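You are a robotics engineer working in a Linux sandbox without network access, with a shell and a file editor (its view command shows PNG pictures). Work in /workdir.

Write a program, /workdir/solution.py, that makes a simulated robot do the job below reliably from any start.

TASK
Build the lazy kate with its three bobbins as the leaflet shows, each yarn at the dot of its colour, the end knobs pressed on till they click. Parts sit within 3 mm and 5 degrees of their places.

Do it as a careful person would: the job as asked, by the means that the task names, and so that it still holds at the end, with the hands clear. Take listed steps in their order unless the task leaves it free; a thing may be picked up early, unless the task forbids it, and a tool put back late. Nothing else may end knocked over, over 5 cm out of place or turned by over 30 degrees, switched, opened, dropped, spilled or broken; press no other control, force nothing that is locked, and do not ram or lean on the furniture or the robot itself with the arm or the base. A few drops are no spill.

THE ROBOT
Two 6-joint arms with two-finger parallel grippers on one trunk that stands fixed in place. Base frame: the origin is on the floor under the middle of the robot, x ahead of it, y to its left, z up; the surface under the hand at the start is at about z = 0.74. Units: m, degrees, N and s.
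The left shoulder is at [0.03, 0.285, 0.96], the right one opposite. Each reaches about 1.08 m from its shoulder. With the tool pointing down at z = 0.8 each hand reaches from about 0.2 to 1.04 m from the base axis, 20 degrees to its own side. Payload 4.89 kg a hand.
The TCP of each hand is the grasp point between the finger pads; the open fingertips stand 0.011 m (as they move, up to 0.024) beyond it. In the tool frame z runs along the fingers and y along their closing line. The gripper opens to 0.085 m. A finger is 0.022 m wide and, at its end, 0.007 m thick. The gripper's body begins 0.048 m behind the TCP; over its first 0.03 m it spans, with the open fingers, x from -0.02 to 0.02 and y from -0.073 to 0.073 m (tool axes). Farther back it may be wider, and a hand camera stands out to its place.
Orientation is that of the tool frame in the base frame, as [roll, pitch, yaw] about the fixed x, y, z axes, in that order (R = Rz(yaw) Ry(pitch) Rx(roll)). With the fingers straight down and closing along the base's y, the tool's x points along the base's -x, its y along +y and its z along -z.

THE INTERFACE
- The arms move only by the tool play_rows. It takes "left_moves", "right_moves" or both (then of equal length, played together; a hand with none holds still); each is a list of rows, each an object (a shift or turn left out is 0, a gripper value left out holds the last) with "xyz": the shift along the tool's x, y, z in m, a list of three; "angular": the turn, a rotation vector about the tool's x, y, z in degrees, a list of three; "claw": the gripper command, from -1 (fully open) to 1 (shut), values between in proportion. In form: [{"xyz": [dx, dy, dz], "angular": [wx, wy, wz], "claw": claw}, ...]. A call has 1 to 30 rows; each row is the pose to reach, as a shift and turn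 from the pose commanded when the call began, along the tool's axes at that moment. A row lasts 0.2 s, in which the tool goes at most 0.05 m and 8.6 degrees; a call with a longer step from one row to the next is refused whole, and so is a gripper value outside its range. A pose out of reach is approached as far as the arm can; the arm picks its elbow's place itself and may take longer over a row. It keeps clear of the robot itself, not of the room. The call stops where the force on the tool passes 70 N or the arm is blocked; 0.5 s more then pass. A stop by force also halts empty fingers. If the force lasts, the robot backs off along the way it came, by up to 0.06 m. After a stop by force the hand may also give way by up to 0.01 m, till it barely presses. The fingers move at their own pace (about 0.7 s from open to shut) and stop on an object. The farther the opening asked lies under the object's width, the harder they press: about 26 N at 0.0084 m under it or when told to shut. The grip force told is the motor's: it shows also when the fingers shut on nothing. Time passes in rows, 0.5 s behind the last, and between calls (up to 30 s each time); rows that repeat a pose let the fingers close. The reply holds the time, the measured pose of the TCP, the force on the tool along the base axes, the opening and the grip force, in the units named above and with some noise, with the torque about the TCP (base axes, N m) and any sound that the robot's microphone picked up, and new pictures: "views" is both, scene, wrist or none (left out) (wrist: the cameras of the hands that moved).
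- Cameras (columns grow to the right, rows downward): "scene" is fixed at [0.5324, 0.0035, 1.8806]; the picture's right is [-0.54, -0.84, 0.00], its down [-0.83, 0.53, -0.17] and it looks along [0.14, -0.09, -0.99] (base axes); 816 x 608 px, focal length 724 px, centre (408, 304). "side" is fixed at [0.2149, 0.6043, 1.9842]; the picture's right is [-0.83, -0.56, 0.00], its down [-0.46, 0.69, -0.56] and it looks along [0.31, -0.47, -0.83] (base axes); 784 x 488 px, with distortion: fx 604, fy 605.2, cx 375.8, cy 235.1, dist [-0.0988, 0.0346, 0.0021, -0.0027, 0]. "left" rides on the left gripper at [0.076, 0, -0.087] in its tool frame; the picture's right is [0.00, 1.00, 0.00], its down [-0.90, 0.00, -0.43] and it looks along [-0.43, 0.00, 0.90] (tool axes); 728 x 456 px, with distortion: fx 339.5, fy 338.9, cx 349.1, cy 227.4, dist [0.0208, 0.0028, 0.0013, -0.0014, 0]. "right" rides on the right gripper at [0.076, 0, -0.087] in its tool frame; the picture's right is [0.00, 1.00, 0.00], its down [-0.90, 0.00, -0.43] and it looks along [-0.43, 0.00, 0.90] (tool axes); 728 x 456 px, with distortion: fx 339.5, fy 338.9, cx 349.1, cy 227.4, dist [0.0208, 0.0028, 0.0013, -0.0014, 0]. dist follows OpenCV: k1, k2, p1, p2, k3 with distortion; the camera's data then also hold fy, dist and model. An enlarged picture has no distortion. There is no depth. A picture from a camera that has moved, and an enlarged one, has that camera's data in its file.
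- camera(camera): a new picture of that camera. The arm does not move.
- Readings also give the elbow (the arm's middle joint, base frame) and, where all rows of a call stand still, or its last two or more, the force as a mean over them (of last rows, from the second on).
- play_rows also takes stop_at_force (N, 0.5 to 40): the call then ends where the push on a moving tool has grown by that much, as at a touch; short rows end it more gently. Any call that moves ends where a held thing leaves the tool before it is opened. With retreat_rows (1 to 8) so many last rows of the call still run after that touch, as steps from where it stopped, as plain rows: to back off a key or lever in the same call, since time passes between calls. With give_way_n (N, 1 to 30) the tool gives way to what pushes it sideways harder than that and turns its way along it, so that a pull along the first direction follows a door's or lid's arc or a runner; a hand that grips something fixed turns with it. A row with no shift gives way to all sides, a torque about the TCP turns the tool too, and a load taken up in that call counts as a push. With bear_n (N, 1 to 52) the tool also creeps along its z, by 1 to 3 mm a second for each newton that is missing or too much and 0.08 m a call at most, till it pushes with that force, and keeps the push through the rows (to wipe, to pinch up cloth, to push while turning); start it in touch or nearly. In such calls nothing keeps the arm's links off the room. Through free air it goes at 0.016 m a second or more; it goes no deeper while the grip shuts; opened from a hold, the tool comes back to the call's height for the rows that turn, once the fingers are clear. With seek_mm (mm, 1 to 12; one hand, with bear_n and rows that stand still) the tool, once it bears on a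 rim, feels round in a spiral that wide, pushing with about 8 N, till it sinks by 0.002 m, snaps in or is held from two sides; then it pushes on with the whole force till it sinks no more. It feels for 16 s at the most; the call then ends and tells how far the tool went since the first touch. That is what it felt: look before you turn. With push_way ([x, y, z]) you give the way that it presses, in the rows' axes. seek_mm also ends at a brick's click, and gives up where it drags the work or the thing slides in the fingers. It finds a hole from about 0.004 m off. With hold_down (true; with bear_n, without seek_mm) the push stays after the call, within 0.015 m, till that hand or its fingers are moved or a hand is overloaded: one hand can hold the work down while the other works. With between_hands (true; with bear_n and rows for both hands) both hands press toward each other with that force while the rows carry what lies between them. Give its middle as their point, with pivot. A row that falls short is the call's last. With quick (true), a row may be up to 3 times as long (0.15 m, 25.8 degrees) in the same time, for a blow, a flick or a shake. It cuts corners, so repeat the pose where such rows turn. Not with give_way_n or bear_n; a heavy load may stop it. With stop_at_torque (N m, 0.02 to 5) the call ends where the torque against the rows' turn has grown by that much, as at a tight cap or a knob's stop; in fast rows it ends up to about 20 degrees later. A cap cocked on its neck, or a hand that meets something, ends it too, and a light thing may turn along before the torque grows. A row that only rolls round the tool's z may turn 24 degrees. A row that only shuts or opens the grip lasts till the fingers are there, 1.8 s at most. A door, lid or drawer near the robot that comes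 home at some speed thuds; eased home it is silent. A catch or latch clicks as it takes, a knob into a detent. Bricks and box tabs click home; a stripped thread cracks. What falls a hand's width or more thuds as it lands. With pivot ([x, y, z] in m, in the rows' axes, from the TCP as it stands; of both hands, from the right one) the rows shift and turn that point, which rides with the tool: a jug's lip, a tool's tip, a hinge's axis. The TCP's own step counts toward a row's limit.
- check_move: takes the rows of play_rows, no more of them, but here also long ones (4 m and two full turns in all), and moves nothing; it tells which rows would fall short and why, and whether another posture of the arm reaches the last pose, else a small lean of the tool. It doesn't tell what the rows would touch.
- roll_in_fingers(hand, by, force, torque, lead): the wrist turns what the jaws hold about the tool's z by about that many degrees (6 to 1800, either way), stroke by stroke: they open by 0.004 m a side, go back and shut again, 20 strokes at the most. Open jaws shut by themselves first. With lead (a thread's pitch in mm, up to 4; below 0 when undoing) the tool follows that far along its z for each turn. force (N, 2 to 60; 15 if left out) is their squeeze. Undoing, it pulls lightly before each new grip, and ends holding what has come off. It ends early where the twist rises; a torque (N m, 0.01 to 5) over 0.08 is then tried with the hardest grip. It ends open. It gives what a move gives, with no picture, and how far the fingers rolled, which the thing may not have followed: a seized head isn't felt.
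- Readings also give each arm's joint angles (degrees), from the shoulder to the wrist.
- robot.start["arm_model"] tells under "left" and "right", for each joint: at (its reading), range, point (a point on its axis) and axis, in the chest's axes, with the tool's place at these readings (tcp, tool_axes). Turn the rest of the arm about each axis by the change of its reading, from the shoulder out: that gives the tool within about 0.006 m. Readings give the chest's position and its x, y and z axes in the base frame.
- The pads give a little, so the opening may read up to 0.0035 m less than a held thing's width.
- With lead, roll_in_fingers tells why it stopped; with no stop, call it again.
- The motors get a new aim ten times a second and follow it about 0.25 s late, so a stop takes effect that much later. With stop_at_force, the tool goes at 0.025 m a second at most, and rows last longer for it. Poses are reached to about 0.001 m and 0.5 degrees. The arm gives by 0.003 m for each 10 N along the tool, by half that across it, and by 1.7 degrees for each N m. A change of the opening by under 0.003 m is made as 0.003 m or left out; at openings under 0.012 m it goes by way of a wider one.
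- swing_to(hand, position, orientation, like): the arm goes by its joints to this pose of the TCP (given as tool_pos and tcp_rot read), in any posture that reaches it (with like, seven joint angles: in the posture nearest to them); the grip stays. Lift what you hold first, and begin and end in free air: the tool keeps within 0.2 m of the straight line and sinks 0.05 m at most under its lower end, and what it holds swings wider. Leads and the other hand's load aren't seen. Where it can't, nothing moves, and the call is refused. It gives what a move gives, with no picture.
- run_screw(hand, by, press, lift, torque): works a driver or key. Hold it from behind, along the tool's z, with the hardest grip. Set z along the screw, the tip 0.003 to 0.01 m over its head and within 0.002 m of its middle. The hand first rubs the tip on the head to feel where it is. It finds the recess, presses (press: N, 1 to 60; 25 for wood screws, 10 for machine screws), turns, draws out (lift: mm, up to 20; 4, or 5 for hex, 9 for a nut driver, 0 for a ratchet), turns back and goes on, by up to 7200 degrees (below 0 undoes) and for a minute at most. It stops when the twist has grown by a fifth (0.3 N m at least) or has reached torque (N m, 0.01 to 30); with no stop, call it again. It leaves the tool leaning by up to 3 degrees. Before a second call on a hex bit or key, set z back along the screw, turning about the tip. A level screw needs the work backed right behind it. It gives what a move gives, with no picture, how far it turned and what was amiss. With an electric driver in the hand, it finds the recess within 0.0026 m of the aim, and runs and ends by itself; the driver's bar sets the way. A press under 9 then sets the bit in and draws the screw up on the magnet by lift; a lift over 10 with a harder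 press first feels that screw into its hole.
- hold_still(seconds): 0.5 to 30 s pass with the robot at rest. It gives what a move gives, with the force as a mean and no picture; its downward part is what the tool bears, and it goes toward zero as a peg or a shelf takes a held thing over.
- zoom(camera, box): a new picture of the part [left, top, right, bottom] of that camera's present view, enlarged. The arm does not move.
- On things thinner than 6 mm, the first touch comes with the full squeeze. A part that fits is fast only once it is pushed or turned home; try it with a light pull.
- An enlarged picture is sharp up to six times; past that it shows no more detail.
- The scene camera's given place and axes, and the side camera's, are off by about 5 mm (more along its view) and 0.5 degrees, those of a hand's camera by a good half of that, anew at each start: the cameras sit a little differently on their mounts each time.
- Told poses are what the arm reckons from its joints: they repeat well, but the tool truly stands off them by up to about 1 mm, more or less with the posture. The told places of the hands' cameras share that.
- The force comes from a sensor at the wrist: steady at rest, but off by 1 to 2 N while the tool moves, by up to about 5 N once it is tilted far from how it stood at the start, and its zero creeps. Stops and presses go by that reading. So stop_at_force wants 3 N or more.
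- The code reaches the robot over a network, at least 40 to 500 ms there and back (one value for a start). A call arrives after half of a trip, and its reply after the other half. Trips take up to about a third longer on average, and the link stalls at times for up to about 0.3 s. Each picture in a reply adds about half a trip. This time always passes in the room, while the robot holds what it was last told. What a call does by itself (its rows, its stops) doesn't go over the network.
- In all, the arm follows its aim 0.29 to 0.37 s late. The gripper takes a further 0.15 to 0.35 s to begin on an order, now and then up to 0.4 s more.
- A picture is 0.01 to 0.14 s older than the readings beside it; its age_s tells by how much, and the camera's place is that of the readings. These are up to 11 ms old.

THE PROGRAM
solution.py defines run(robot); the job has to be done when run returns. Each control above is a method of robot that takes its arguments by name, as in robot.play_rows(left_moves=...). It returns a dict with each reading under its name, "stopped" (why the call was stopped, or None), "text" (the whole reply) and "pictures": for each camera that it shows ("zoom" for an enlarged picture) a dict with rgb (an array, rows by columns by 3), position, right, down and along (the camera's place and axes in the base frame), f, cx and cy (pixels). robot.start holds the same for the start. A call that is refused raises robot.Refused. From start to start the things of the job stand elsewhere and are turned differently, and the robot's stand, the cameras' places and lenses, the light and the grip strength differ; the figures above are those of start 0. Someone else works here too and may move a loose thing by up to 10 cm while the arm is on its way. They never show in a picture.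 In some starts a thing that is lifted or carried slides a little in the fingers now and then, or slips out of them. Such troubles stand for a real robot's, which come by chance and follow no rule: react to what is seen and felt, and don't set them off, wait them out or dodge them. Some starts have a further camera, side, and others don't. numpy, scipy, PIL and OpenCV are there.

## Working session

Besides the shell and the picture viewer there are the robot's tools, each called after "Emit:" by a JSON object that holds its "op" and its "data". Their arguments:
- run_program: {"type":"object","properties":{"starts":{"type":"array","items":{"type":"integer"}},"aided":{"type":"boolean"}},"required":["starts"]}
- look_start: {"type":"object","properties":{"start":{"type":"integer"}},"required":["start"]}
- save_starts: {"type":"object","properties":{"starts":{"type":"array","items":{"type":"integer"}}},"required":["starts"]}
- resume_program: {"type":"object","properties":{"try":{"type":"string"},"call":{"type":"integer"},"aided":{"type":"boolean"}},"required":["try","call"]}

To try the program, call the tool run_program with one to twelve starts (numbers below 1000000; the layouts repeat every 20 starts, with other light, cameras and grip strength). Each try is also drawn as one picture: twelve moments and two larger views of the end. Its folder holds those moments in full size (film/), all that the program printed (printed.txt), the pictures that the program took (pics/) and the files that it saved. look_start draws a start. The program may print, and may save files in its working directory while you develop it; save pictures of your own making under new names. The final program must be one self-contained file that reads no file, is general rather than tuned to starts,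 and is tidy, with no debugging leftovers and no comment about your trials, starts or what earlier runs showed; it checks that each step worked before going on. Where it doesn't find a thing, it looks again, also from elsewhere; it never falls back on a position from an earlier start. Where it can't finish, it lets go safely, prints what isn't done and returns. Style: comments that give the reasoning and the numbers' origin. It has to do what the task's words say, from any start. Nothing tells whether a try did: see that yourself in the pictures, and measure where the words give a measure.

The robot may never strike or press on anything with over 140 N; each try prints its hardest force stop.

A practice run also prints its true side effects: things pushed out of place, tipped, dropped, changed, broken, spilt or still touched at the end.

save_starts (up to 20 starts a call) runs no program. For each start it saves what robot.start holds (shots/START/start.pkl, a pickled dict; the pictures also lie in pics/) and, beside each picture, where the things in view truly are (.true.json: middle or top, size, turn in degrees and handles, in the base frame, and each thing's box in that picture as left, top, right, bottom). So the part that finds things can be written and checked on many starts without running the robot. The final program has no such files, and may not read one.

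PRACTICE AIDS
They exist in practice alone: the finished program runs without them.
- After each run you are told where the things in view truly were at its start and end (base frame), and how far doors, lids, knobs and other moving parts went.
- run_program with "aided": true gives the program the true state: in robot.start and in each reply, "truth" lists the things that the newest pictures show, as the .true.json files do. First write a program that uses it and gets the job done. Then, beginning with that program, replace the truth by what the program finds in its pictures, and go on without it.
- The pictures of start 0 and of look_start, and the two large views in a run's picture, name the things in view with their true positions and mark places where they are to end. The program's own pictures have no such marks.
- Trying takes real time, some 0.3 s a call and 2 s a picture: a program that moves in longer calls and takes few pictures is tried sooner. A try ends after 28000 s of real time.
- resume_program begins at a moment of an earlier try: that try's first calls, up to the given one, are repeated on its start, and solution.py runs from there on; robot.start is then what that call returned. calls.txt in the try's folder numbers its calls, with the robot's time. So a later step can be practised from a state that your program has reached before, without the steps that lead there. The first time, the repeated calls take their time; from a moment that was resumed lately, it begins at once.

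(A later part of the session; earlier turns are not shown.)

```bash
cd /workdir && ls && wc -l src/*.py
```

```text
build.py
dv.py
lib0.py
lk.py
m.png
m1.png
mont.py
pics
rodlooks.pkl
runs
shots
sl.sh
sol.py
sol_011.py
sol_032_dev.py
sol_032_final.py
sol_new.py
solution.py
src
src_010
src_011
src_023
src_030
src_032
start0
t_a.py
t_b.py
t_cal.py
t_col.py
t_conv.py
t_core.py
t_dim.py
t_g.py
t_geo.py
t_held.py
t_hw.py
t_knob.py
t_lr.py
t_m.py
t_mock.py
t_mock2.py
t_prof.py
t_rod.py
t_rod2.py
t_rod3.py
t_s.py
t_sock.py
t_sq.py
t_st.py
t_sur.py
v
x1.py
x2.py
x3.py
x4.py
x5.py
x6.py
x7.py
x8.py
x9.py
   89 src/a_head.py
  164 src/b_shapes.py
  220 src/c_view.py
  287 src/d_survey.py
  208 src/e_hand.py
  659 src/f_job.py
   81 src/z_log.py
 1708 total
```

```bash
cd /workdir && cat src/f_job.py
```

```text
# ----------------------------------------------------------------- the job

# The leaflet's steps in their order, with how high each layer's top ends over the base. The bar
# rests on the rods' shoulders, 3 mm clear of the flanges.
TOPS = {kind: top * MM for kind, top in
        dict(rod=131, washer=9, whorl=23, core=93, flange=103, bar=118, knob=141).items()}
BITES = {"rod": 52 * MM, "core": 25 * MM, "knob": 18 * MM}     # how far the fingertips reach down a tall part
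SAFE_HEIGHT = 0.19          # over the table: the finished kate is 169 mm high
SPARE = 12 * MM             # by so much the fingers open wider than a part
SEEN = 0.2                  # the agreement from which a thing counts as seen
FAVOURED_YAWS = 0, 0, 30, -30, 0, 60, -60, 0       # one for each attempt at a step, so that it is tried from other sides too


def parking(hand):
    """Out of the other arm's way and of the scene camera's view of the base. A load stays over the table."""
    if hand.load:
        return Pose([0.62, 0.45 * hand.outward, 1.08], hand.aim.R)
    return Pose([0.33, 0.55 * hand.outward, 1.12], pointing_down(0))


def grasps(thing, favoured=0):
    """The ways to take a thing: (cost, tool pose). Leaning, and turning from the favoured yaw, cost a little."""
    shape = thing.shape

    def tool(tips, R):
        return Pose(tips - R[:, 2] * tip_reach(shape.width), R)

    if thing.lies:
        # Leaning 45 degrees toward its top, the hand can stand it up. From above it can only move it.
        # A rod is too thin for leaning fingers.
        ways = [(0, 0, 45, min(22 * MM, shape.height / 2))] + [(0, 180, 45, shape.height - 22 * MM)] * (shape is CORE)
        ways += [(6 + abs(lean) / 10 + rank, half, lean, shape.height / 2 + off * MM) for half in (0, 180) for lean in (0, -20, 20)
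                 for rank, off in enumerate((0, 30, 55, -30, -55) if shape is ROD else (0,))]
        toward = heading(thing.pose.axis) if thing.pose.axis[2] > -0.9 else 0       # any way will do if it is upside down
        for cost, half, lean, below_top in ways:
            R = pointing_down(toward + half, lean)
            room = shape.radius - 1.5 * MM - 11 * MM * abs(np.sin(np.radians(lean)))
            if abs(heading(-R[:, 0])) <= 110 and room > 0:
                yield cost, tool(thing.pose(-below_top * UP) + R[:, 2] * min(14 * MM, room / -R[2, 2]), R)
        return
    along, askew = half_turn(heading(thing.pose.R[:, 0])), swing(UP, thing.pose.axis)
    # The bar is taken off its middle, toward the hand's camera, which then sees an end hole.
    yaws, offs = ([along], (18, 41, 64)) if shape is BAR else (range(-110, 111, 10), (0,))
    for yaw, off, lean in itertools.product(yaws, offs, (0, -15, 15, -30, 30)):
        # The lower corner of the 22 mm wide fingers stays 2 mm over what the thing stands on.
        bite = min(BITES.get(thing.kind, 1), shape.height - 2 * MM - 11 * MM * abs(np.sin(np.radians(lean))))
        if bite > 4 * MM:
            R = askew @ pointing_down(yaw, lean)
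            # The hand comes straight down, so its fingers should close level even on a thing that leans.
            cost = abs(yaw - favoured) / 60 + abs(lean) / 5 + (off - offs[0]) / 10 + 20 * abs(R[2, 1])
            yield cost, tool(thing.pose(-bite * UP) - askew @ turn(UP, yaw)[:, 0] * off * MM, R)


def plain_grip(name):
    """How a standing part sits in the fingers when it is taken from straight above."""
    thing = Thing(name, Pose())
    return Load.taken(thing, min(grasps(thing), key=lambda grasp: grasp[0])[1])


def opening_for(thing):
    return min(thing.shape.width + SPARE, FULL_OPEN)


class Job:
    def __init__(self, robot):
        self.robot = robot
        # A picture that shows nothing of what is sought may also leave a sum with no answer.
        self.mishaps = Setback, robot.Refused, ValueError, IndexError, cv2.error
        self.left, self.right = self.hands = [Hand(robot, "left"), Hand(robot, "right")]
        self.table = Table()
        self.scene_mount = Pose()
        self.untouched = None   # the scene camera's view before any part was taken
        self.yarns = []         # the dots' colours, place by place
        self.favoured = 0       # the yaw that the hands take where they are free to choose
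        self.aimed_at = None    # the part last carried toward its place
        self.clicked = set()    # the places whose knobs were heard to click

    # Getting about

    def travel(self, hand, *targets, opening=None):
        """Straight up, across over everything, and down through the targets."""
        self.park(self.other(hand))
        self.fly(hand, *targets, opening=opening)

    def other(self, hand):
        return self.left if hand is self.right else self.right

    def fly(self, hand, *targets, opening=None):
        ends = hand.aim, targets[0]
        height = max(self.safe_level(hand, end) for end in ends)
        while True:
            over = [hand.within_reach(end.raised(max(0, height - end.p[2]))) for end in ends]
            way = [over[0].nudged(k * over[0].offset_to(over[1])) for k in np.linspace(0.1, 0.9, 9)]
            if height > 1.1 or not self.table.leaflet or all(clearance(tool, FULL_OPEN, [self.table.leaflet]) > 20 * MM for tool in way):
                break
            height += 30 * MM
        legs = [[via] * int(via.p[2] > end.p[2] + 3 * MM) for via, end in zip(over, ends)]
        yaws = [heading(-end.R[:, 0]) for end in ends]
        # The last joint cannot turn through the half turn, so a wide turn is led the other way round.
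        halfway = [Pose(way[4].p, pointing_down(np.mean(yaws)))] * int(abs(yaws[1] - yaws[0]) > 150)
        legs = legs[0] + halfway + legs[1]
        if hand.aim.p[2] < height - 40 * MM:        # ease off the surface, or out of a socket
            hand.move(hand.aim.raised(24 * MM), *legs, *targets, step=[12 * MM] + [FAST] * (len(legs) + len(targets)), opening=opening)
        else:
            hand.move(*legs, *targets, opening=opening)

    def safe_level(self, hand, tool):
        """The TCP's height at which the fingers and their load, turned like tool, pass over everything."""
        lowest = (hand.load.hull @ tool.R[2]).min() if hand.load else 0
        return self.table.level + SAFE_HEIGHT + max(tip_reach(0), 10 * MM - lowest)

    def park(self, hand):
        if np.linalg.norm(hand.pose.p - parking(hand).p) > 30 * MM:
            self.fly(hand, parking(hand))

    def holder(self):
        return next((hand for hand in self.hands if hand.load), None)

    # Finding the base and the parts

    def scene(self):
        for hand in self.hands:
            self.park(hand)
        return View(self.robot.camera(camera="scene")["pictures"]["scene"], self.scene_mount)

    def hand_charts(self):
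        """Wide views from the hands, for what the scene camera does not show."""
        for hand, x, y in itertools.product(self.hands, (0.62, 0.8), (0.4, 0.1)):
            self.travel(hand, hand.within_reach(Pose([x, y * hand.outward, self.table.level + 0.34], pointing_down(0))))
            yield Chart(hand.look())

    def prepare(self):
        """Measure the base and, on it, how each camera truly sits. Then list the parts."""
        self.table = table = Table()
        for chart in itertools.chain([Chart(self.scene())], self.hand_charts()):
            table.leaflet = table.leaflet or chart.leaflet(table.level)
            table.find_base(chart)
            if table.base:
                break
        else:
            raise Setback("the base is not to be seen")
        views = self.calibrate(self.right) + self.calibrate(self.left)
        table.level = table.base.p[2] - BASE.height

        # Of the three dots, blue has the most blue against red, and yellow the least blue against green.
        tints = np.median([tint_of(view.sample(view.blurred(1.5), view.project(table.base(DOTS)))) for view in views], axis=0)
        blue, yellow = np.argmax(tints[:, 1] - tints[:, 0]), np.argmin(tints[:, 1])
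        if blue == yellow or np.ptp(tints[:, 1]) < 0.5:
            raise Setback("the dots' colours are unclear")
        self.yarns = ["blue" if place == blue else "yellow" if place == yellow else "red" for place in range(3)]

        view = self.scene()
        seen, score = fit([view], BASE, [table.base], grid(24 * MM, 2 * MM), 2 * MM, [10 * MM, 10 * MM, 15 * MM, 0.5, 0.5, 1])
        if score > SEEN:
            view.camera = table.base * seen.inverse() * view.camera
            self.scene_mount = view.told.inverse() * view.camera
        self.untouched = view
        table.survey(Chart(view))

    def calibrate(self, hand):
        """Five views of the base, from different sides and angles, fix both its pose and the camera's mount."""
        base, views, matches = self.table.base, [], []
        for yaw, lean, distance, off in ((0, 0, 0.34, 17), (-70, 0, 0.28, 17), (0, 20, 0.28, 10), (70, 0, 0.28, 17), (0, -20, 0.28, 22)):
            self.travel(hand, hand.within_reach(camera_on(base.p, pointing_down(yaw, lean), distance, off)), opening=FULL_OPEN)
            view = hand.look(base.p, 0.11 if views else 0.15)
            turns = [0] if views else [by + half for by in (-3, -1.5, 0, 1.5, 3) for half in (0, 180)]
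            poses = [resting(BASE, turn(UP, by) @ base.R, base(BASE.middle), base.p[2] - BASE.height) for by in turns]
            seen, score = fit([view], BASE, poses, grid((10 if views else 24) * MM, 1.5 * MM), 1.5 * MM, [5 * MM] * 3 + [0.5, 0.5, 1])
            if score < SEEN:
                raise Setback("the base is not where it was")
            if not views:
                base = Pose(seen.p, turn(UP, heading(seen.R[:, 0])))
            views.append(view)
            matches.append(view.match(BASE, seen, 1.5, 0.7))

        def unpack(x):
            return Pose().nudged(x[:6]), base.nudged(np.r_[x[6:9], 0, 0, x[9]])

        def errors(x):
            mount, pose = unpack(x)
            return np.concatenate([misfit(view, m, pose, view.told * mount) * np.sqrt(m[3]) for view, m in zip(views, matches)])

        best = least_squares(errors, np.zeros(10), loss="soft_l1", f_scale=0.2, x_scale=1e-3)
        if np.median(abs(best.fun)) > 0.8:      # pixels; views that agree leave about 0.3
            raise Setback("the views of the base disagree")
        hand.mount, self.table.base = unpack(best.x)
        return views

    def sight_base(self, hand, point, margin):
        """Correct the base's place from a picture of the part round this point."""
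        base, *built = self.table.kate()
        view = hand.look(point, margin)
        view.blockers += [(thing.shape, thing.pose) for thing in built]
        poses = [base.pose.nudged(np.radians([0, 0, 0, 0, 0, by])) for by in (0, -2, 2)]
        pose, score = fit([view], BASE, poses, grid(12 * MM, 1.2 * MM), 1.2 * MM, [3 * MM, 3 * MM, 0, 0, 0, 2])
        if score < SEEN:
            raise Setback("the base is not where it was")
        self.table.base = pose

    def look_round(self, attempt, name):
        """After a setback nothing is taken to be where it was. If setbacks go on, the hands look for the part too."""
        table, holder, base = self.table, self.holder(), self.table.base
        chart = Chart(self.scene())
        table.find_base(chart)
        if not holder:
            table.survey(chart)
            if SHAPES[name] in DISCS and sum(thing.name == name and thing.score > 0.3 for thing in table.loose) < table.missing(name):
                table.loose += table.find_propped(chart.view.change_since(self.untouched), name)[:table.missing(name)]
        if not holder and attempt % 3 == 0:
            for chart in self.hand_charts():
                table.supplement(chart, [name])
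        if table.base is not base or attempt % 3 == 2:
            hand, yaw = holder or self.nearest(table.base.p), half_turn(heading(table.base.R[:, 1]))
            self.travel(hand, hand.within_reach(camera_on(table.base.p, pointing_down(yaw), 0.45, 8)))
            self.sight_base(hand, table.base.p, 0.16)

    def nearest(self, point):
        return min(self.hands, key=lambda hand: np.linalg.norm(hand.pose.p - point))

    def locate(self, views, thing, span):
        """A loose thing's pose from close views. Which level it rests on, and how, is tried out too."""
        shape, floors = thing.shape, self.table.floors(thing.middle, 25 * MM)
        if thing.kind == "rod":
            shape, floors = rod_top(ROD.height - SOCKET_DEPTH), [self.table.level + THICK_TRAY.height]
        middle = thing.pose(shape.middle)

        def guesses(turns, floors):
            for R, floor in itertools.product(turns, floors):
                height = resting(shape, R, middle, floor)(shape.middle)[2]
                yield resting(shape, R, views[0].at_height(middle, height), floor)

        if shape is BAR or thing.lies:
            turns = [turn(UP, by) @ thing.pose.R for by in range(-8, 9, 1 if shape is BAR else 4)]
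        else:
            turns = [np.eye(3), thing.pose.R]
        step = min(MM, shape.width / 16)        # or a rod's tip is taken for its shoulder
        pose, score = fit(views, shape, guesses(turns, floors), grid(span, step), step, [2 * MM, 2 * MM, MM, 1, 1, 3])

        # A rod may lean in its socket, and other parts on a board's edge. A knob looks much alike however it has fallen.
        if shape is not BAR and (score < 1.5 * SEEN or shape is KNOB or shape in DISCS and len(floors) > 1):
            tilts = {"rod": (1.5,), "knob": (90, 179)}.get(thing.kind, (10, 20, 30, 45, 60, 75, 90))
            turns = [turn(UP, way) @ turn([0, 1, 0], tilt) for tilt in tilts for way in range(0, 360, 15 if 40 < tilt < 140 else 30)]
            step = np.clip(shape.width / 30, 0.5 * MM, 1.5 * MM)
            other = fit(views, shape, guesses(turns, floors), grid(span, step), step, [3 * MM] * 3 + [8] * 3)
            pose, score = other if other[1] > 1.15 * score else (pose, score)
        if score < SEEN:
            raise Setback(f"the {thing.name} is not where it was")
        if angle_between(pose.axis, UP) < (1 if thing.kind == "rod" else 4):     # within the fit's noise
            pose = Pose(pose.p, swing(pose.axis, UP) @ pose.R)
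        return Thing(thing.name, pose, thing.score)

    def locate_lying_rod(self, hand, thing):
        """Its ends lie where the lines of sight from two places, 70 mm to either side of it, meet."""
        over, across, sightings = hand.aim, unit(np.cross(UP, thing.pose.axis)), []
        for side in (-1, 1):
            hand.move(hand.within_reach(over.shifted(across * side * 70 * MM)))
            view = hand.look(thing.hull, 45 * MM)
            sightings.append((view.camera.p, *streak(view, thing)))
        eyes, ends, thicknesses = map(np.array, zip(*sightings))
        head, foot = [crossing(eyes, ends[:, end]) for end in np.argsort(thicknesses.sum(axis=0))]
        if abs(np.linalg.norm(head - foot) - ROD.height) > 8 * MM:
            raise Setback("the rod is not where it was")
< truncated lines 265-398 >
...ingers, since it may have slid or tipped between the pads."""
        held, closing = hand.carried(), hand.pose.R[:, 1]
        shape = held.shape.squashed(1, hand.opening / held.shape.width, 1) if held.kind == "washer" else held.shape
        view = hand.look(held.hull, 18 * MM, at_load=True)
        # A shift along the line of sight changes the picture least, and so is tried in five times longer steps.
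        sight = unit(held.middle - view.camera.p)
        ways = [np.cross(sight, closing), closing, 5 * sight]

        def fitted(pose, spans, odds):
            pose, score = fit([view], shape, [pose], grid(np.array(spans) * MM, 0.4 * MM, ways), 0.4 * MM, [1.5 * MM] * 3 + [1.5] * 3)
            return pose, score * odds

        slid = fitted(held.pose, [15, 1.2, 2.8], 0.9)
        fits = [fitted(held.pose, [2, 1.6, 0], 1), slid]
        middle = Pose(slid[0](held.shape.middle))
        for ticks in (-4, -3, -2, -1, 1, 2, 3, 4):      # a tick moves its rim by 2 mm
            by = ticks * min(0.075, 2 * MM / np.linalg.norm(held.shape.half[::2]))
            tipped = middle.nudged(np.r_[0, 0, 0, closing * by]) * middle.inverse() * slid[0]
            tipped, _ = search([view], shape, [tipped], grid(np.array([6, 0, 2]) * MM, 0.8 * MM, ways), 0.8 * MM)
            fits.append(fitted(tipped, [1.2, 0.4, 1.2], 0.86))
        pose, score = max(fits, key=lambda found: found[1])
        if score < SEEN:
            raise Setback(f"the {held.name} is not seen clearly in the fingers")
        hand.load = Load(held.name, hand.pose.inverse() * pose)

    def gauge_rod(self, hand):
        """A polished rod mirrors what is round it, and only its head shows well. That gives the line of
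        sight on which the head lies; a touch of the foot can tell the rest."""
        held = hand.carried()
        view = hand.look(held.pose.p, 24 * MM, at_load=True)
        shifts = grid(np.array([1.8, 22]) * MM, 0.25 * MM, [hand.pose.R[:, 1], held.pose.axis])
        pose, score = fit([view], ROD_HEAD, [held.pose], shifts, 0.25 * MM, [0.2 * MM] * 3 + [0] * 3)
        if score > 1.25 * SEEN:
            hand.load = Load("rod", hand.pose.inverse() * pose)

    def gauge_foot(self, hand, waiting):
        """Measure a rod's slant between the pads on its foot. That shows but faintly against the
        wood, so it is seen against two patches of it, to either side of the hole."""
        load, views = hand.load, []
        for side in (-1, 1):
            hand.move(waiting * Pose([0, side * 14 * MM, 0]))
            view = hand.look(hand.pose(load.foot), 24 * MM, at_load=True)
            view.camera, view.blockers = hand.pose.inverse() * view.camera, []      # the foot rests in the tool frame
            views.append(view)
        shifts = grid(np.array([16, 1.5]) * MM, 0.3 * MM, load.pose.R.T[:2])
        pose, score = search(views, ROD_FOOT, [load.pose], shifts, 0.3 * MM)
        if score > 1.5 * SEEN:
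            axis = load.pose.p - pose(-ROD.height * UP)
            hand.load = Load("rod", Pose(load.pose.p, swing(load.pose.axis, axis) @ load.pose.R))

    def bare_length(self, place):
        """How much of the rod still shows."""
        return TOPS["rod"] - max([0] + [pose.p[2] for (name, at), pose in self.table.built.items()
                                        if name != "rod" and (at == place or name == "bar")])

    def stance(self, hand, load, place):
        """Where to hold a load so that the camera sees both it and its place: (overreach, yaw, tool pose).

        A rod waits 55 mm over its hole; the rest 30 mm over the rod's tip and 35 mm aside."""
        base, stances = self.table.base, []
        yaws = sorted(range(90, -91, -30), key=lambda yaw: abs(yaw - self.favoured))
        for yaw in [half_turn(heading(base.R[:, 0]))] if load.kind == "bar" else yaws:
            over = load.over(base(PLACES[place] + (55 * MM if load.kind == "rod" else TOPS["rod"] + 30 * MM) * UP), yaw)
            inward = np.copysign(1, turn(UP, yaw)[:, 1] @ (hand.shoulder - base.p))
            aside = {"rod": [0, 0, 0], "bar": [0, 48 * inward, 0]}.get(load.kind, [35, 0, 0])
            waiting = over.shifted(turn(UP, yaw) @ aside * MM)
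            stances.append((max(hand.overreach(over), hand.overreach(waiting)), yaw, waiting))
        return min(stances, key=lambda stance: stance[0])

    def sight_tip(self, hand, place):
        """Measure a rod's tip, and take the base to stand right under it."""
        known, length = self.table.base * Pose(PLACES[place] + TOPS["rod"] * UP), min(self.bare_length(place), 45 * MM)
        view = hand.look([known.p, known(-length * UP)], 14 * MM)
        tip, score = fit([view], rod_top(length), [known], grid(5 * MM, 0.4 * MM), 0.4 * MM, [2 * MM, 2 * MM, 0.3 * MM, 0.5, 0.5, 0])
        if score < 0.75 * SEEN:     # it mirrors the wood round it
            raise Setback("a rod's tip is not where it should be")
        self.table.base = self.table.base.shifted((tip.p - known.p) * [1, 1, 0])
        return tip.p

    def poise(self, hand, entry, within):
        """Come to rest, lined up, a little over the pose in which the load enters."""
        hand.move(entry.raised(22 * MM), entry.raised(12 * MM), step=[FAST, 10 * MM])
        hand.line_up(entry, hand.load.foot, within)

    def lower(self, hand, entry, depth):
        """Feel the load down to depth under entry at the most, slowly where chamfers meet. Returns how far it sank."""
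        over = hand.pose.p[2] - entry.p[2]
        stages = (2 * MM, 4 * MM), (-min(6 * MM, depth), 1.6 * MM), (-depth, 5 * MM if depth > 40 * MM else 2.5 * MM)
        levels, steps = zip(*[(level, step) for level, step in stages if level < over])
        hand.move(*[hand.aim.raised(level - over) for level in levels], step=steps, stop_at_force=7)
        return entry.p[2] - hand.pose.p[2]

    def plant(self, hand, place, yaw, probe):
        """Stand a rod in its hole. Returns whether it went in."""
        self.gauge_rod(hand)
        self.sight_base(hand, self.table.base(PLACES[place]), 75 * MM)
        load, waiting = hand.load, hand.aim
        entry = load.over(self.table.base(PLACES[place]) + turn(UP, yaw)[:, 0] * probe * 3 * MM, yaw)
        self.poise(hand, entry, 0.6 * MM)
        sunk = self.lower(hand, entry, HOLE_DEPTH + 17 * MM)
        if sunk > HOLE_DEPTH - 7 * MM:
            return True
        # The foot has met the base's top, which shows where on its line of sight the head truly is.
        sight = load.pose.p - CAMERA_AT
        hand.load = Load("rod", load.pose.shifted(sight * np.clip(sunk, -9 * MM, 6 * MM) / (sight @ load.pose.axis)))
        hand.move(hand.aim.raised(40 * MM), step=15 * MM)
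        self.gauge_foot(hand, waiting)
        return False

    def thread(self, hand, place, yaw, probe):
        """Lead a part down its rod as far as the hand has room. Returns whether it went on."""
        self.gauge(hand)
        load, tip = hand.load, self.sight_tip(hand, place)
        # How far off its bore still finds the tip, whose flat end has a radius of 1.8 mm.
        play = (1.3 if load.kind == "knob" else 3) * MM
        entry, depth = load.over(tip + turn(UP, yaw)[:, 0] * probe * play, yaw), self.bare_length(place) + MM
        while depth > 5 * MM and clearance(entry.raised(-depth), opening_for(load), self.table.kate()) < 2.5 * MM:
            depth -= 2 * MM
        self.poise(hand, entry, 0.3 * play)
        needed = min(depth - 3 * MM, (8 if load.kind == "knob" else 20) * MM)       # a knob meets its catch 11 mm down
        return self.lower(hand, entry, depth) > needed

    def bridge(self, hand, place, yaw, probe):
        """Lay the bar over the three rods. Returns whether it went on.

        Its holes find a tip from 1.5 mm off, and each tip has 1.2 mm of play. So all three are
        measured, from higher up and farther aside, where the hand hides none of them."""
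        waiting, (along, across, _) = hand.aim, turn(UP, yaw).T
        aside = across * np.copysign(55 * MM, across @ (waiting.p - self.table.base.p))
        hand.move(hand.within_reach(waiting.shifted(aside + 0.115 * UP)))
        tips = np.array([self.sight_tip(hand, each) for each in range(3)])
        row = turn(UP, heading(tips[2] - tips[0]))
        middles = tips @ row - PLACES       # where each tip would have the bar's middle, in the row's axes
        middle = row @ (middles.min(axis=0) + middles.max(axis=0)) / 2

        # The tip under the camera and the bar, seen together from close by, tie the row to the hand.
        hand.move(waiting)
        self.gauge(hand)
        load, near = hand.load, int(np.argmin(tips @ along))
        middle += self.sight_tip(hand, near) - tips[near] + along * probe * 0.7 * MM
        entry = load.over(middle, yaw + half_turn(heading(row[:, 0]) - heading(load.upright(yaw) @ load.pose.R[:, 0])))
        self.poise(hand, entry, 0.4 * MM)

        # Were one end to miss, the bar would tip in the pads and wedge on the other rods. So it first goes
        # just past the tips' 3 mm cones. There a miss bears 1.2 N or more, on an arm of about 0.1 m.
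        free = hand.burden()
        self.lower(hand, entry, 4.5 * MM)
        if hand.reply["stopped"] or abs(hand.burden() - free) @ [1, 1 / 0.1] > 1.8:
            return False
        return self.lower(hand, entry, self.bare_length(place) + MM) > 20 * MM

    def insert(self, hand, place):
        """After two misses the aim is varied between the pads, the way in which the camera judges worst."""
        means = {"rod": self.plant, "bar": self.bridge}.get(hand.load.kind, self.thread)
        for probe in (0, 0, 1, -1, 0, 2, -2):
            _, yaw, waiting = self.stance(hand, hand.load, place)
            self.travel(hand, hand.within_reach(waiting))
            if means(hand, place, yaw, probe):
                return
        if hand.load.kind != "rod":
            self.put_down(hand, place)
        raise Setback("a part did not go in")

    def confirm(self, hand, name, place, yaws):
        """Whether the part is seen at its place and height: from where the hand is (None), or from a side."""
        thing = Thing(name, self.table.base * Pose(PLACES[place] + TOPS[name.split()[-1]] * UP))
        shape = rod_top(TOPS["rod"]) if name == "rod" else thing.shape
        for yaw in yaws:
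            if yaw is not None or name == "bar":
                above = thing.pose.p * [1, 1, 0] + (self.table.level + SAFE_HEIGHT + 75 * MM) * UP
                self.travel(hand, hand.within_reach(Pose(above, pointing_down(yaw or 0))), opening=FULL_OPEN)
            view = hand.look(thing.pose(shape.hull), 12 * MM)
            pose, score = fit([view], shape, [thing.pose], grid(np.array([1.6, 1.6, 4]) * MM, 0.8 * MM, np.eye(3)), 0.8 * MM, [MM, MM, 2 * MM, 1, 1, 1])
            if score > SEEN and np.all(abs(pose.p - thing.pose.p) < np.array([3, 3, 4.5]) * MM):
                self.table.add(thing, place)
                return True
        return False

    def add(self, name, place):
        # A part that was let go or lost over its place may have ended there after all.
        if self.aimed_at == (name, place) and not self.holder():
            self.aimed_at = None
            if self.confirm(self.nearest(self.table.base.p), name, place, (0, 60)):
                return
        hand = self.holder() or self.pick(name, place)
        for _ in range(2):      # a part that lay on its side is stood up, after being moved if need be
            if hand.load.tilt > 38 and name == "rod" and np.hypot(*hand.load.pose.p[:2]) > BITES["rod"] + 15 * MM:
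                hand = self.hand_over(hand, place)
            elif hand.load.tilt > 38:
                self.put_down(hand, place)
                hand = self.pick(name, place)
        self.aimed_at = name, place
        self.insert(hand, place)
        self.release(hand)
        if not self.confirm(hand, name, place, (None, 0, 60, -60)):
            raise Setback(f"the {name} is not seen in its place")

    def press(self, name, place):
        """The pads would slide along a knob before it clicks, so the shut fingertips push on its top."""
        top = self.table.base(PLACES[place] + TOPS[name] * UP)
        hand = self.nearest(top)
        for lean in (0, -15, -30):      # leaning back, the arm reaches farther, and pushes with the fingertips' edge
            R = pointing_down(heading(top - hand.shoulder), lean)
            tool = Pose(top - R @ [11 * MM if lean else 0, 0, tip_reach(0)], R)
            if not hand.overreach(tool.raised(25 * MM)):
                break
        hand.clicks = 0
        self.travel(hand, tool.raised(8 * MM), opening=0)
        for force in (34, 40):      # push fits take 30 N at the most
            # The arm gives 3 mm for each 10 N, so the rows have to lead well past the knob's top.
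            hand.move(tool.raised(-35 * MM), step=1.5 * MM, stop_at_force=force)
            hand.move(tool.raised(25 * MM))
            if hand.clicks:
                self.clicked.add(place)
                return

    def persist(self, step, *part):
        for attempt, self.favoured in enumerate(FAVOURED_YAWS):
            try:
                if attempt and part:
                    self.look_round(attempt, part[0])
                return step(*part)
            except self.mishaps as setback:
                print("Setback:", setback)
        raise Setback(f"{len(FAVOURED_YAWS)} attempts failed")

    def parts(self, kind):
        return [(f"{self.yarns[place]} core" if kind == "core" else kind, place) for place in ([1] if kind == "bar" else range(3))]

    def build(self):
        self.persist(self.prepare)
        for kind in TOPS:
            # A lying part goes last, when the others have left room to stand it up.
            for name, place in sorted(self.parts(kind), key=lambda part: any(thing.lies for thing in self.table.loose if thing.name == part[0])):
                self.persist(self.add, name, place)
                if kind == "knob":
                    self.persist(self.press, name, place)

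    def undone(self):
        if not self.yarns:
            return ["the whole build"]
        return ([f"{name} at the {self.yarns[place]} dot" for kind in TOPS for name, place in self.parts(kind) if (name, place) not in self.table.built]
                + [f"click at the {self.yarns[place]} dot" for place in range(3) if place not in self.clicked])

    def withdraw(self, hand):
        """Set down what the hand still holds, and take it clear."""
        for step in (lambda: hand.load and self.put_down(hand, 1), lambda: self.park(hand)):
            try:
                step()
            except self.mishaps as setback:
                print("Setback:", setback)


def run(robot):
    job = Job(robot)
    try:
        job.build()
    except Setback as setback:
        print("Giving up:", setback)
    for hand in job.hands:
        job.withdraw(hand)
    print("Not done: " + ", ".join(job.undone()) if job.undone() else "The lazy kate is built.")
```

```bash
cd /workdir && sed -n 262,402p src/f_job.py
```

```text
        head, foot = [crossing(eyes, ends[:, end]) for end in np.argsort(thicknesses.sum(axis=0))]
        if abs(np.linalg.norm(head - foot) - ROD.height) > 8 * MM:
            raise Setback("the rod is not where it was")
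        # What it mirrors seems to lie over its axis, so it is let down until it touches something.
        line = np.linspace(head, foot, 40)
        gap = min(other.distance(line).min() for other in self.table.things()) - ROD.radius
        top = line.mean(axis=0) + unit(head - foot) * ROD.height / 2 - np.clip(gap, 0, 4 * MM) * UP
        return Thing("rod", Pose(top, swing(UP, head - foot)), thing.score)

    # Taking and putting down

    def options(self, hand, thing, place):
        """The grasps as (rating, gap to other things, tool pose), the best first.

        A tight gap counts against a grasp, and so does an arm that is stretched, here or at the thing's place."""
        others = [other for other in self.table.things() if other.distance(thing.middle) < 0.25]
        rated = []
        for cost, tool in sorted(grasps(thing, self.favoured), key=lambda grasp: grasp[0]):
            if rated and cost > min(option[0] for option in rated) + 3.1:
                break
            gap = clearance(tool, opening_for(thing), others)
            stretch = hand.overreach(tool)
            if not thing.lies:
                stretch += self.stance(hand, Load.taken(thing, tool), place)[0]
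            elif thing.shape is ROD:
                stretch += self.stance(self.other(hand), plain_grip("rod"), place)[0]
            rated.append((cost + stretch / (2 * MM) + max(0, 7 - gap / MM) + 10 * (gap < MM), gap, tool))
        return sorted(rated, key=lambda option: option[0])

    def pick(self, name, place):
        """Go to the likeliest such part, measure it from high up and again from just above, and grip it."""
        table, thing = self.table, self.table.visit(name)
        if thing is None:
            raise Setback(f"no {name} is to be seen")
        hand = min(self.hands, key=lambda hand: self.options(hand, thing, place)[0][0] - 5 * hand.outward * (thing.middle - table.base.p)[1])
        self.park(self.other(hand))

        def approach():
            _, gap, grasp = next((option for option in self.options(hand, thing, place) if hand.reaches(option[2])), (0, 0, None))
            if grasp is None:
                raise Setback(f"the {name} is out of reach")
            tips = gripper(round(opening_for(thing) / MM))[1]
            hover = grasp.raised(thing.hull[:, 2].max() + 12 * MM - grasp(tips)[:, 2].min())
            return grasp, gap, hover, hand.within_reach(hover.raised(max(0.11, self.safe_level(hand, hover) - hover.p[2])))

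        def hover_over(hover, high):
            if clearance(hover, opening_for(thing), table.things()) < 2 * MM:
                raise Setback(f"there is no room for the hand over the {name}")
            astray = np.linalg.norm(hand.aim.offset_to(hover) * [1, 1, 0, 0.2, 0.2, 0.2])
            if astray > 1.5 * MM or hand.aim.p[2] > hover.p[2] + 10 * MM:
                hand.move(*[high] * int(astray > 20 * MM), hover)

        high = approach()[3]
        if high.R[2, 0] < -0.3:     # with the camera's side so low, it would look past the thing
            high = hand.within_reach(Pose(high.p, pointing_down(heading(-high.R[:, 0]))))
        if clearance(high, opening_for(thing), table.things()) < 2 * MM:
            raise Setback(f"what looked like a {name} is behind the leaflet")
        self.travel(hand, high, opening=opening_for(thing))
        if thing.lies and name == "rod":
            thing = self.locate_lying_rod(hand, thing)
        else:
            views = [hand.look(thing.hull, 20 * MM)]
            thing = self.locate(views, thing, 14 * MM)
        if name != "rod":       # from close by a rod mirrors the dark hand, and shows worse
            hover_over(*approach()[2:])
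            close = hand.look(thing.hull, 8 * MM)
            if close.hidden(thing.hull, [(built.shape, built.pose) for built in table.kate()[1:]]).mean() < 0.3:
                thing = self.locate(views + [close], thing, 4 * MM)
        grasp, gap, hover, high = approach()
        if gap < 0.8 * MM:
            raise Setback(f"there is no room for the fingers at the {name}")
        hover_over(hover, high)
        hand.move(grasp, step=5 * MM, stop_at_force=8)
        if hand.pose.p[2] > grasp.p[2] + 3 * MM:
            raise Setback(f"the fingers met something on their way to the {name}")
        hand.move(hand.aim, opening=0)
        if not hand.grips(thing.shape):
            hand.move(hand.aim, opening=opening_for(thing))
            raise Setback(f"the fingers did not close on the {name}")
        hand.load = Load.taken(thing, hand.pose)
        table.visited.pop()
        return hand

    def release(self, hand):
        """Open, and rise clear."""
        opening, hand.load = opening_for(hand.load), None
        high = hand.within_reach(hand.aim.raised(max(50 * MM, self.safe_level(hand, hand.aim) - hand.aim.p[2])))
        hand.move(hand.aim, hand.aim.raised(24 * MM), high, step=[FAST, 12 * MM, FAST], opening=opening)

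    def put_down(self, hand, place):
        """Stand the load on a free spot; or, if the grip does not allow that, lay it where a better grip can be had."""
        load, table = hand.load, self.table
        turns = [load.upright(yaw) if load.tilt < 55 else load.level(yaw) for yaw in (0, 45, -45, 90, -90)]
        for spot, R in itertools.product(table.free_spots([0.68, 0.3 * hand.outward]), turns):
            floor = table.floors(spot, 0)[0]
            thing = Thing(load.name, resting(load.shape, R @ load.pose.R, spot, floor))
            others = [other for other in table.things() if other.hull[:, 2].max() > floor + 2 * MM]
            if (any(table.floors(point, 8 * MM) != [floor] for point in thing.hull[::1 + len(thing.hull) // 24])
                    or any(min(other.distance(thing.hull).min(), thing.distance(other.hull).min()) < 18 * MM for other in others)):
                continue
            tool = thing.pose * load.pose.inverse()
            if clearance(tool, opening_for(load), others) > 8 * MM and self.options(hand, thing, place)[0][0] < (2 if load.tilt > 55 and load.kind != "rod" else 8) and hand.reaches(tool):
                self.travel(hand, tool.raised(15 * MM))
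                hand.move(tool.raised(-8 * MM), step=2.5 * MM, stop_at_force=4)
                self.release(hand)
                table.loose.append(thing)
                return
        raise Setback(f"there is no room to put the {load.name} down")

    def hand_over(self, giver, place):
        """Pass a rod that is held crosswise to the other hand, which takes it by its top. Returns that hand.

        The rod slants at 45 degrees in free air, so that each hand leans by only that much."""
        taker, grip = self.other(giver), plain_grip("rod")
        slant = turn([1, 0, 0], -45 * taker.outward)        # tips a rod's top toward the taker
        top = np.array([0.6, 0.05 * taker.outward, self.table.level + 0.36])
        taking = Pose(top, slant @ pointing_down(-90 * taker.outward) @ grip.pose.R) * grip.pose.inverse()
        R = min([slant.T @ pointing_down(yaw) for yaw in (-90, 90)], key=lambda R: angle_between(R @ giver.load.pose.axis, slant[:, 2]))
        R = swing(R @ giver.load.pose.axis, slant[:, 2]) @ R
        self.travel(giver, Pose(top - R @ giver.load.pose.p, R))
        self.fly(taker, taking * Pose([0, 0, -0.09]), opening=opening_for(grip))
        taker.move(taking * Pose([0, 0, -0.06]))
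        taker.move(taking, step=5 * MM, stop_at_force=6)
        if not taker.reply["stopped"]:
            taker.move(taker.aim, opening=0)
        if not taker.grips(ROD):
            taker.move(taker.aim, taking * Pose([0, 0, -0.09]), opening=opening_for(grip))
            self.put_down(giver, place)
            raise Setback("the other hand did not get hold of the rod")
        taker.load, giver.load = Load.taken(giver.carried(), taker.pose), None
        giver.move(giver.aim, giver.aim * Pose([0, 0, -0.06]), step=15 * MM, opening=opening_for(grip))
        return taker

    # Putting together

    def gauge(self, hand):
        """Measure how the load sits in the fingers, since it may have slid or tipped between the pads."""
        held, closing = hand.carried(), hand.pose.R[:, 1]
        shape = held.shape.squashed(1, hand.opening / held.shape.width, 1) if held.kind == "washer" else held.shape
        view = hand.look(held.hull, 18 * MM, at_load=True)
        # A shift along the line of sight changes the picture least, and so is tried in five times longer steps.
```

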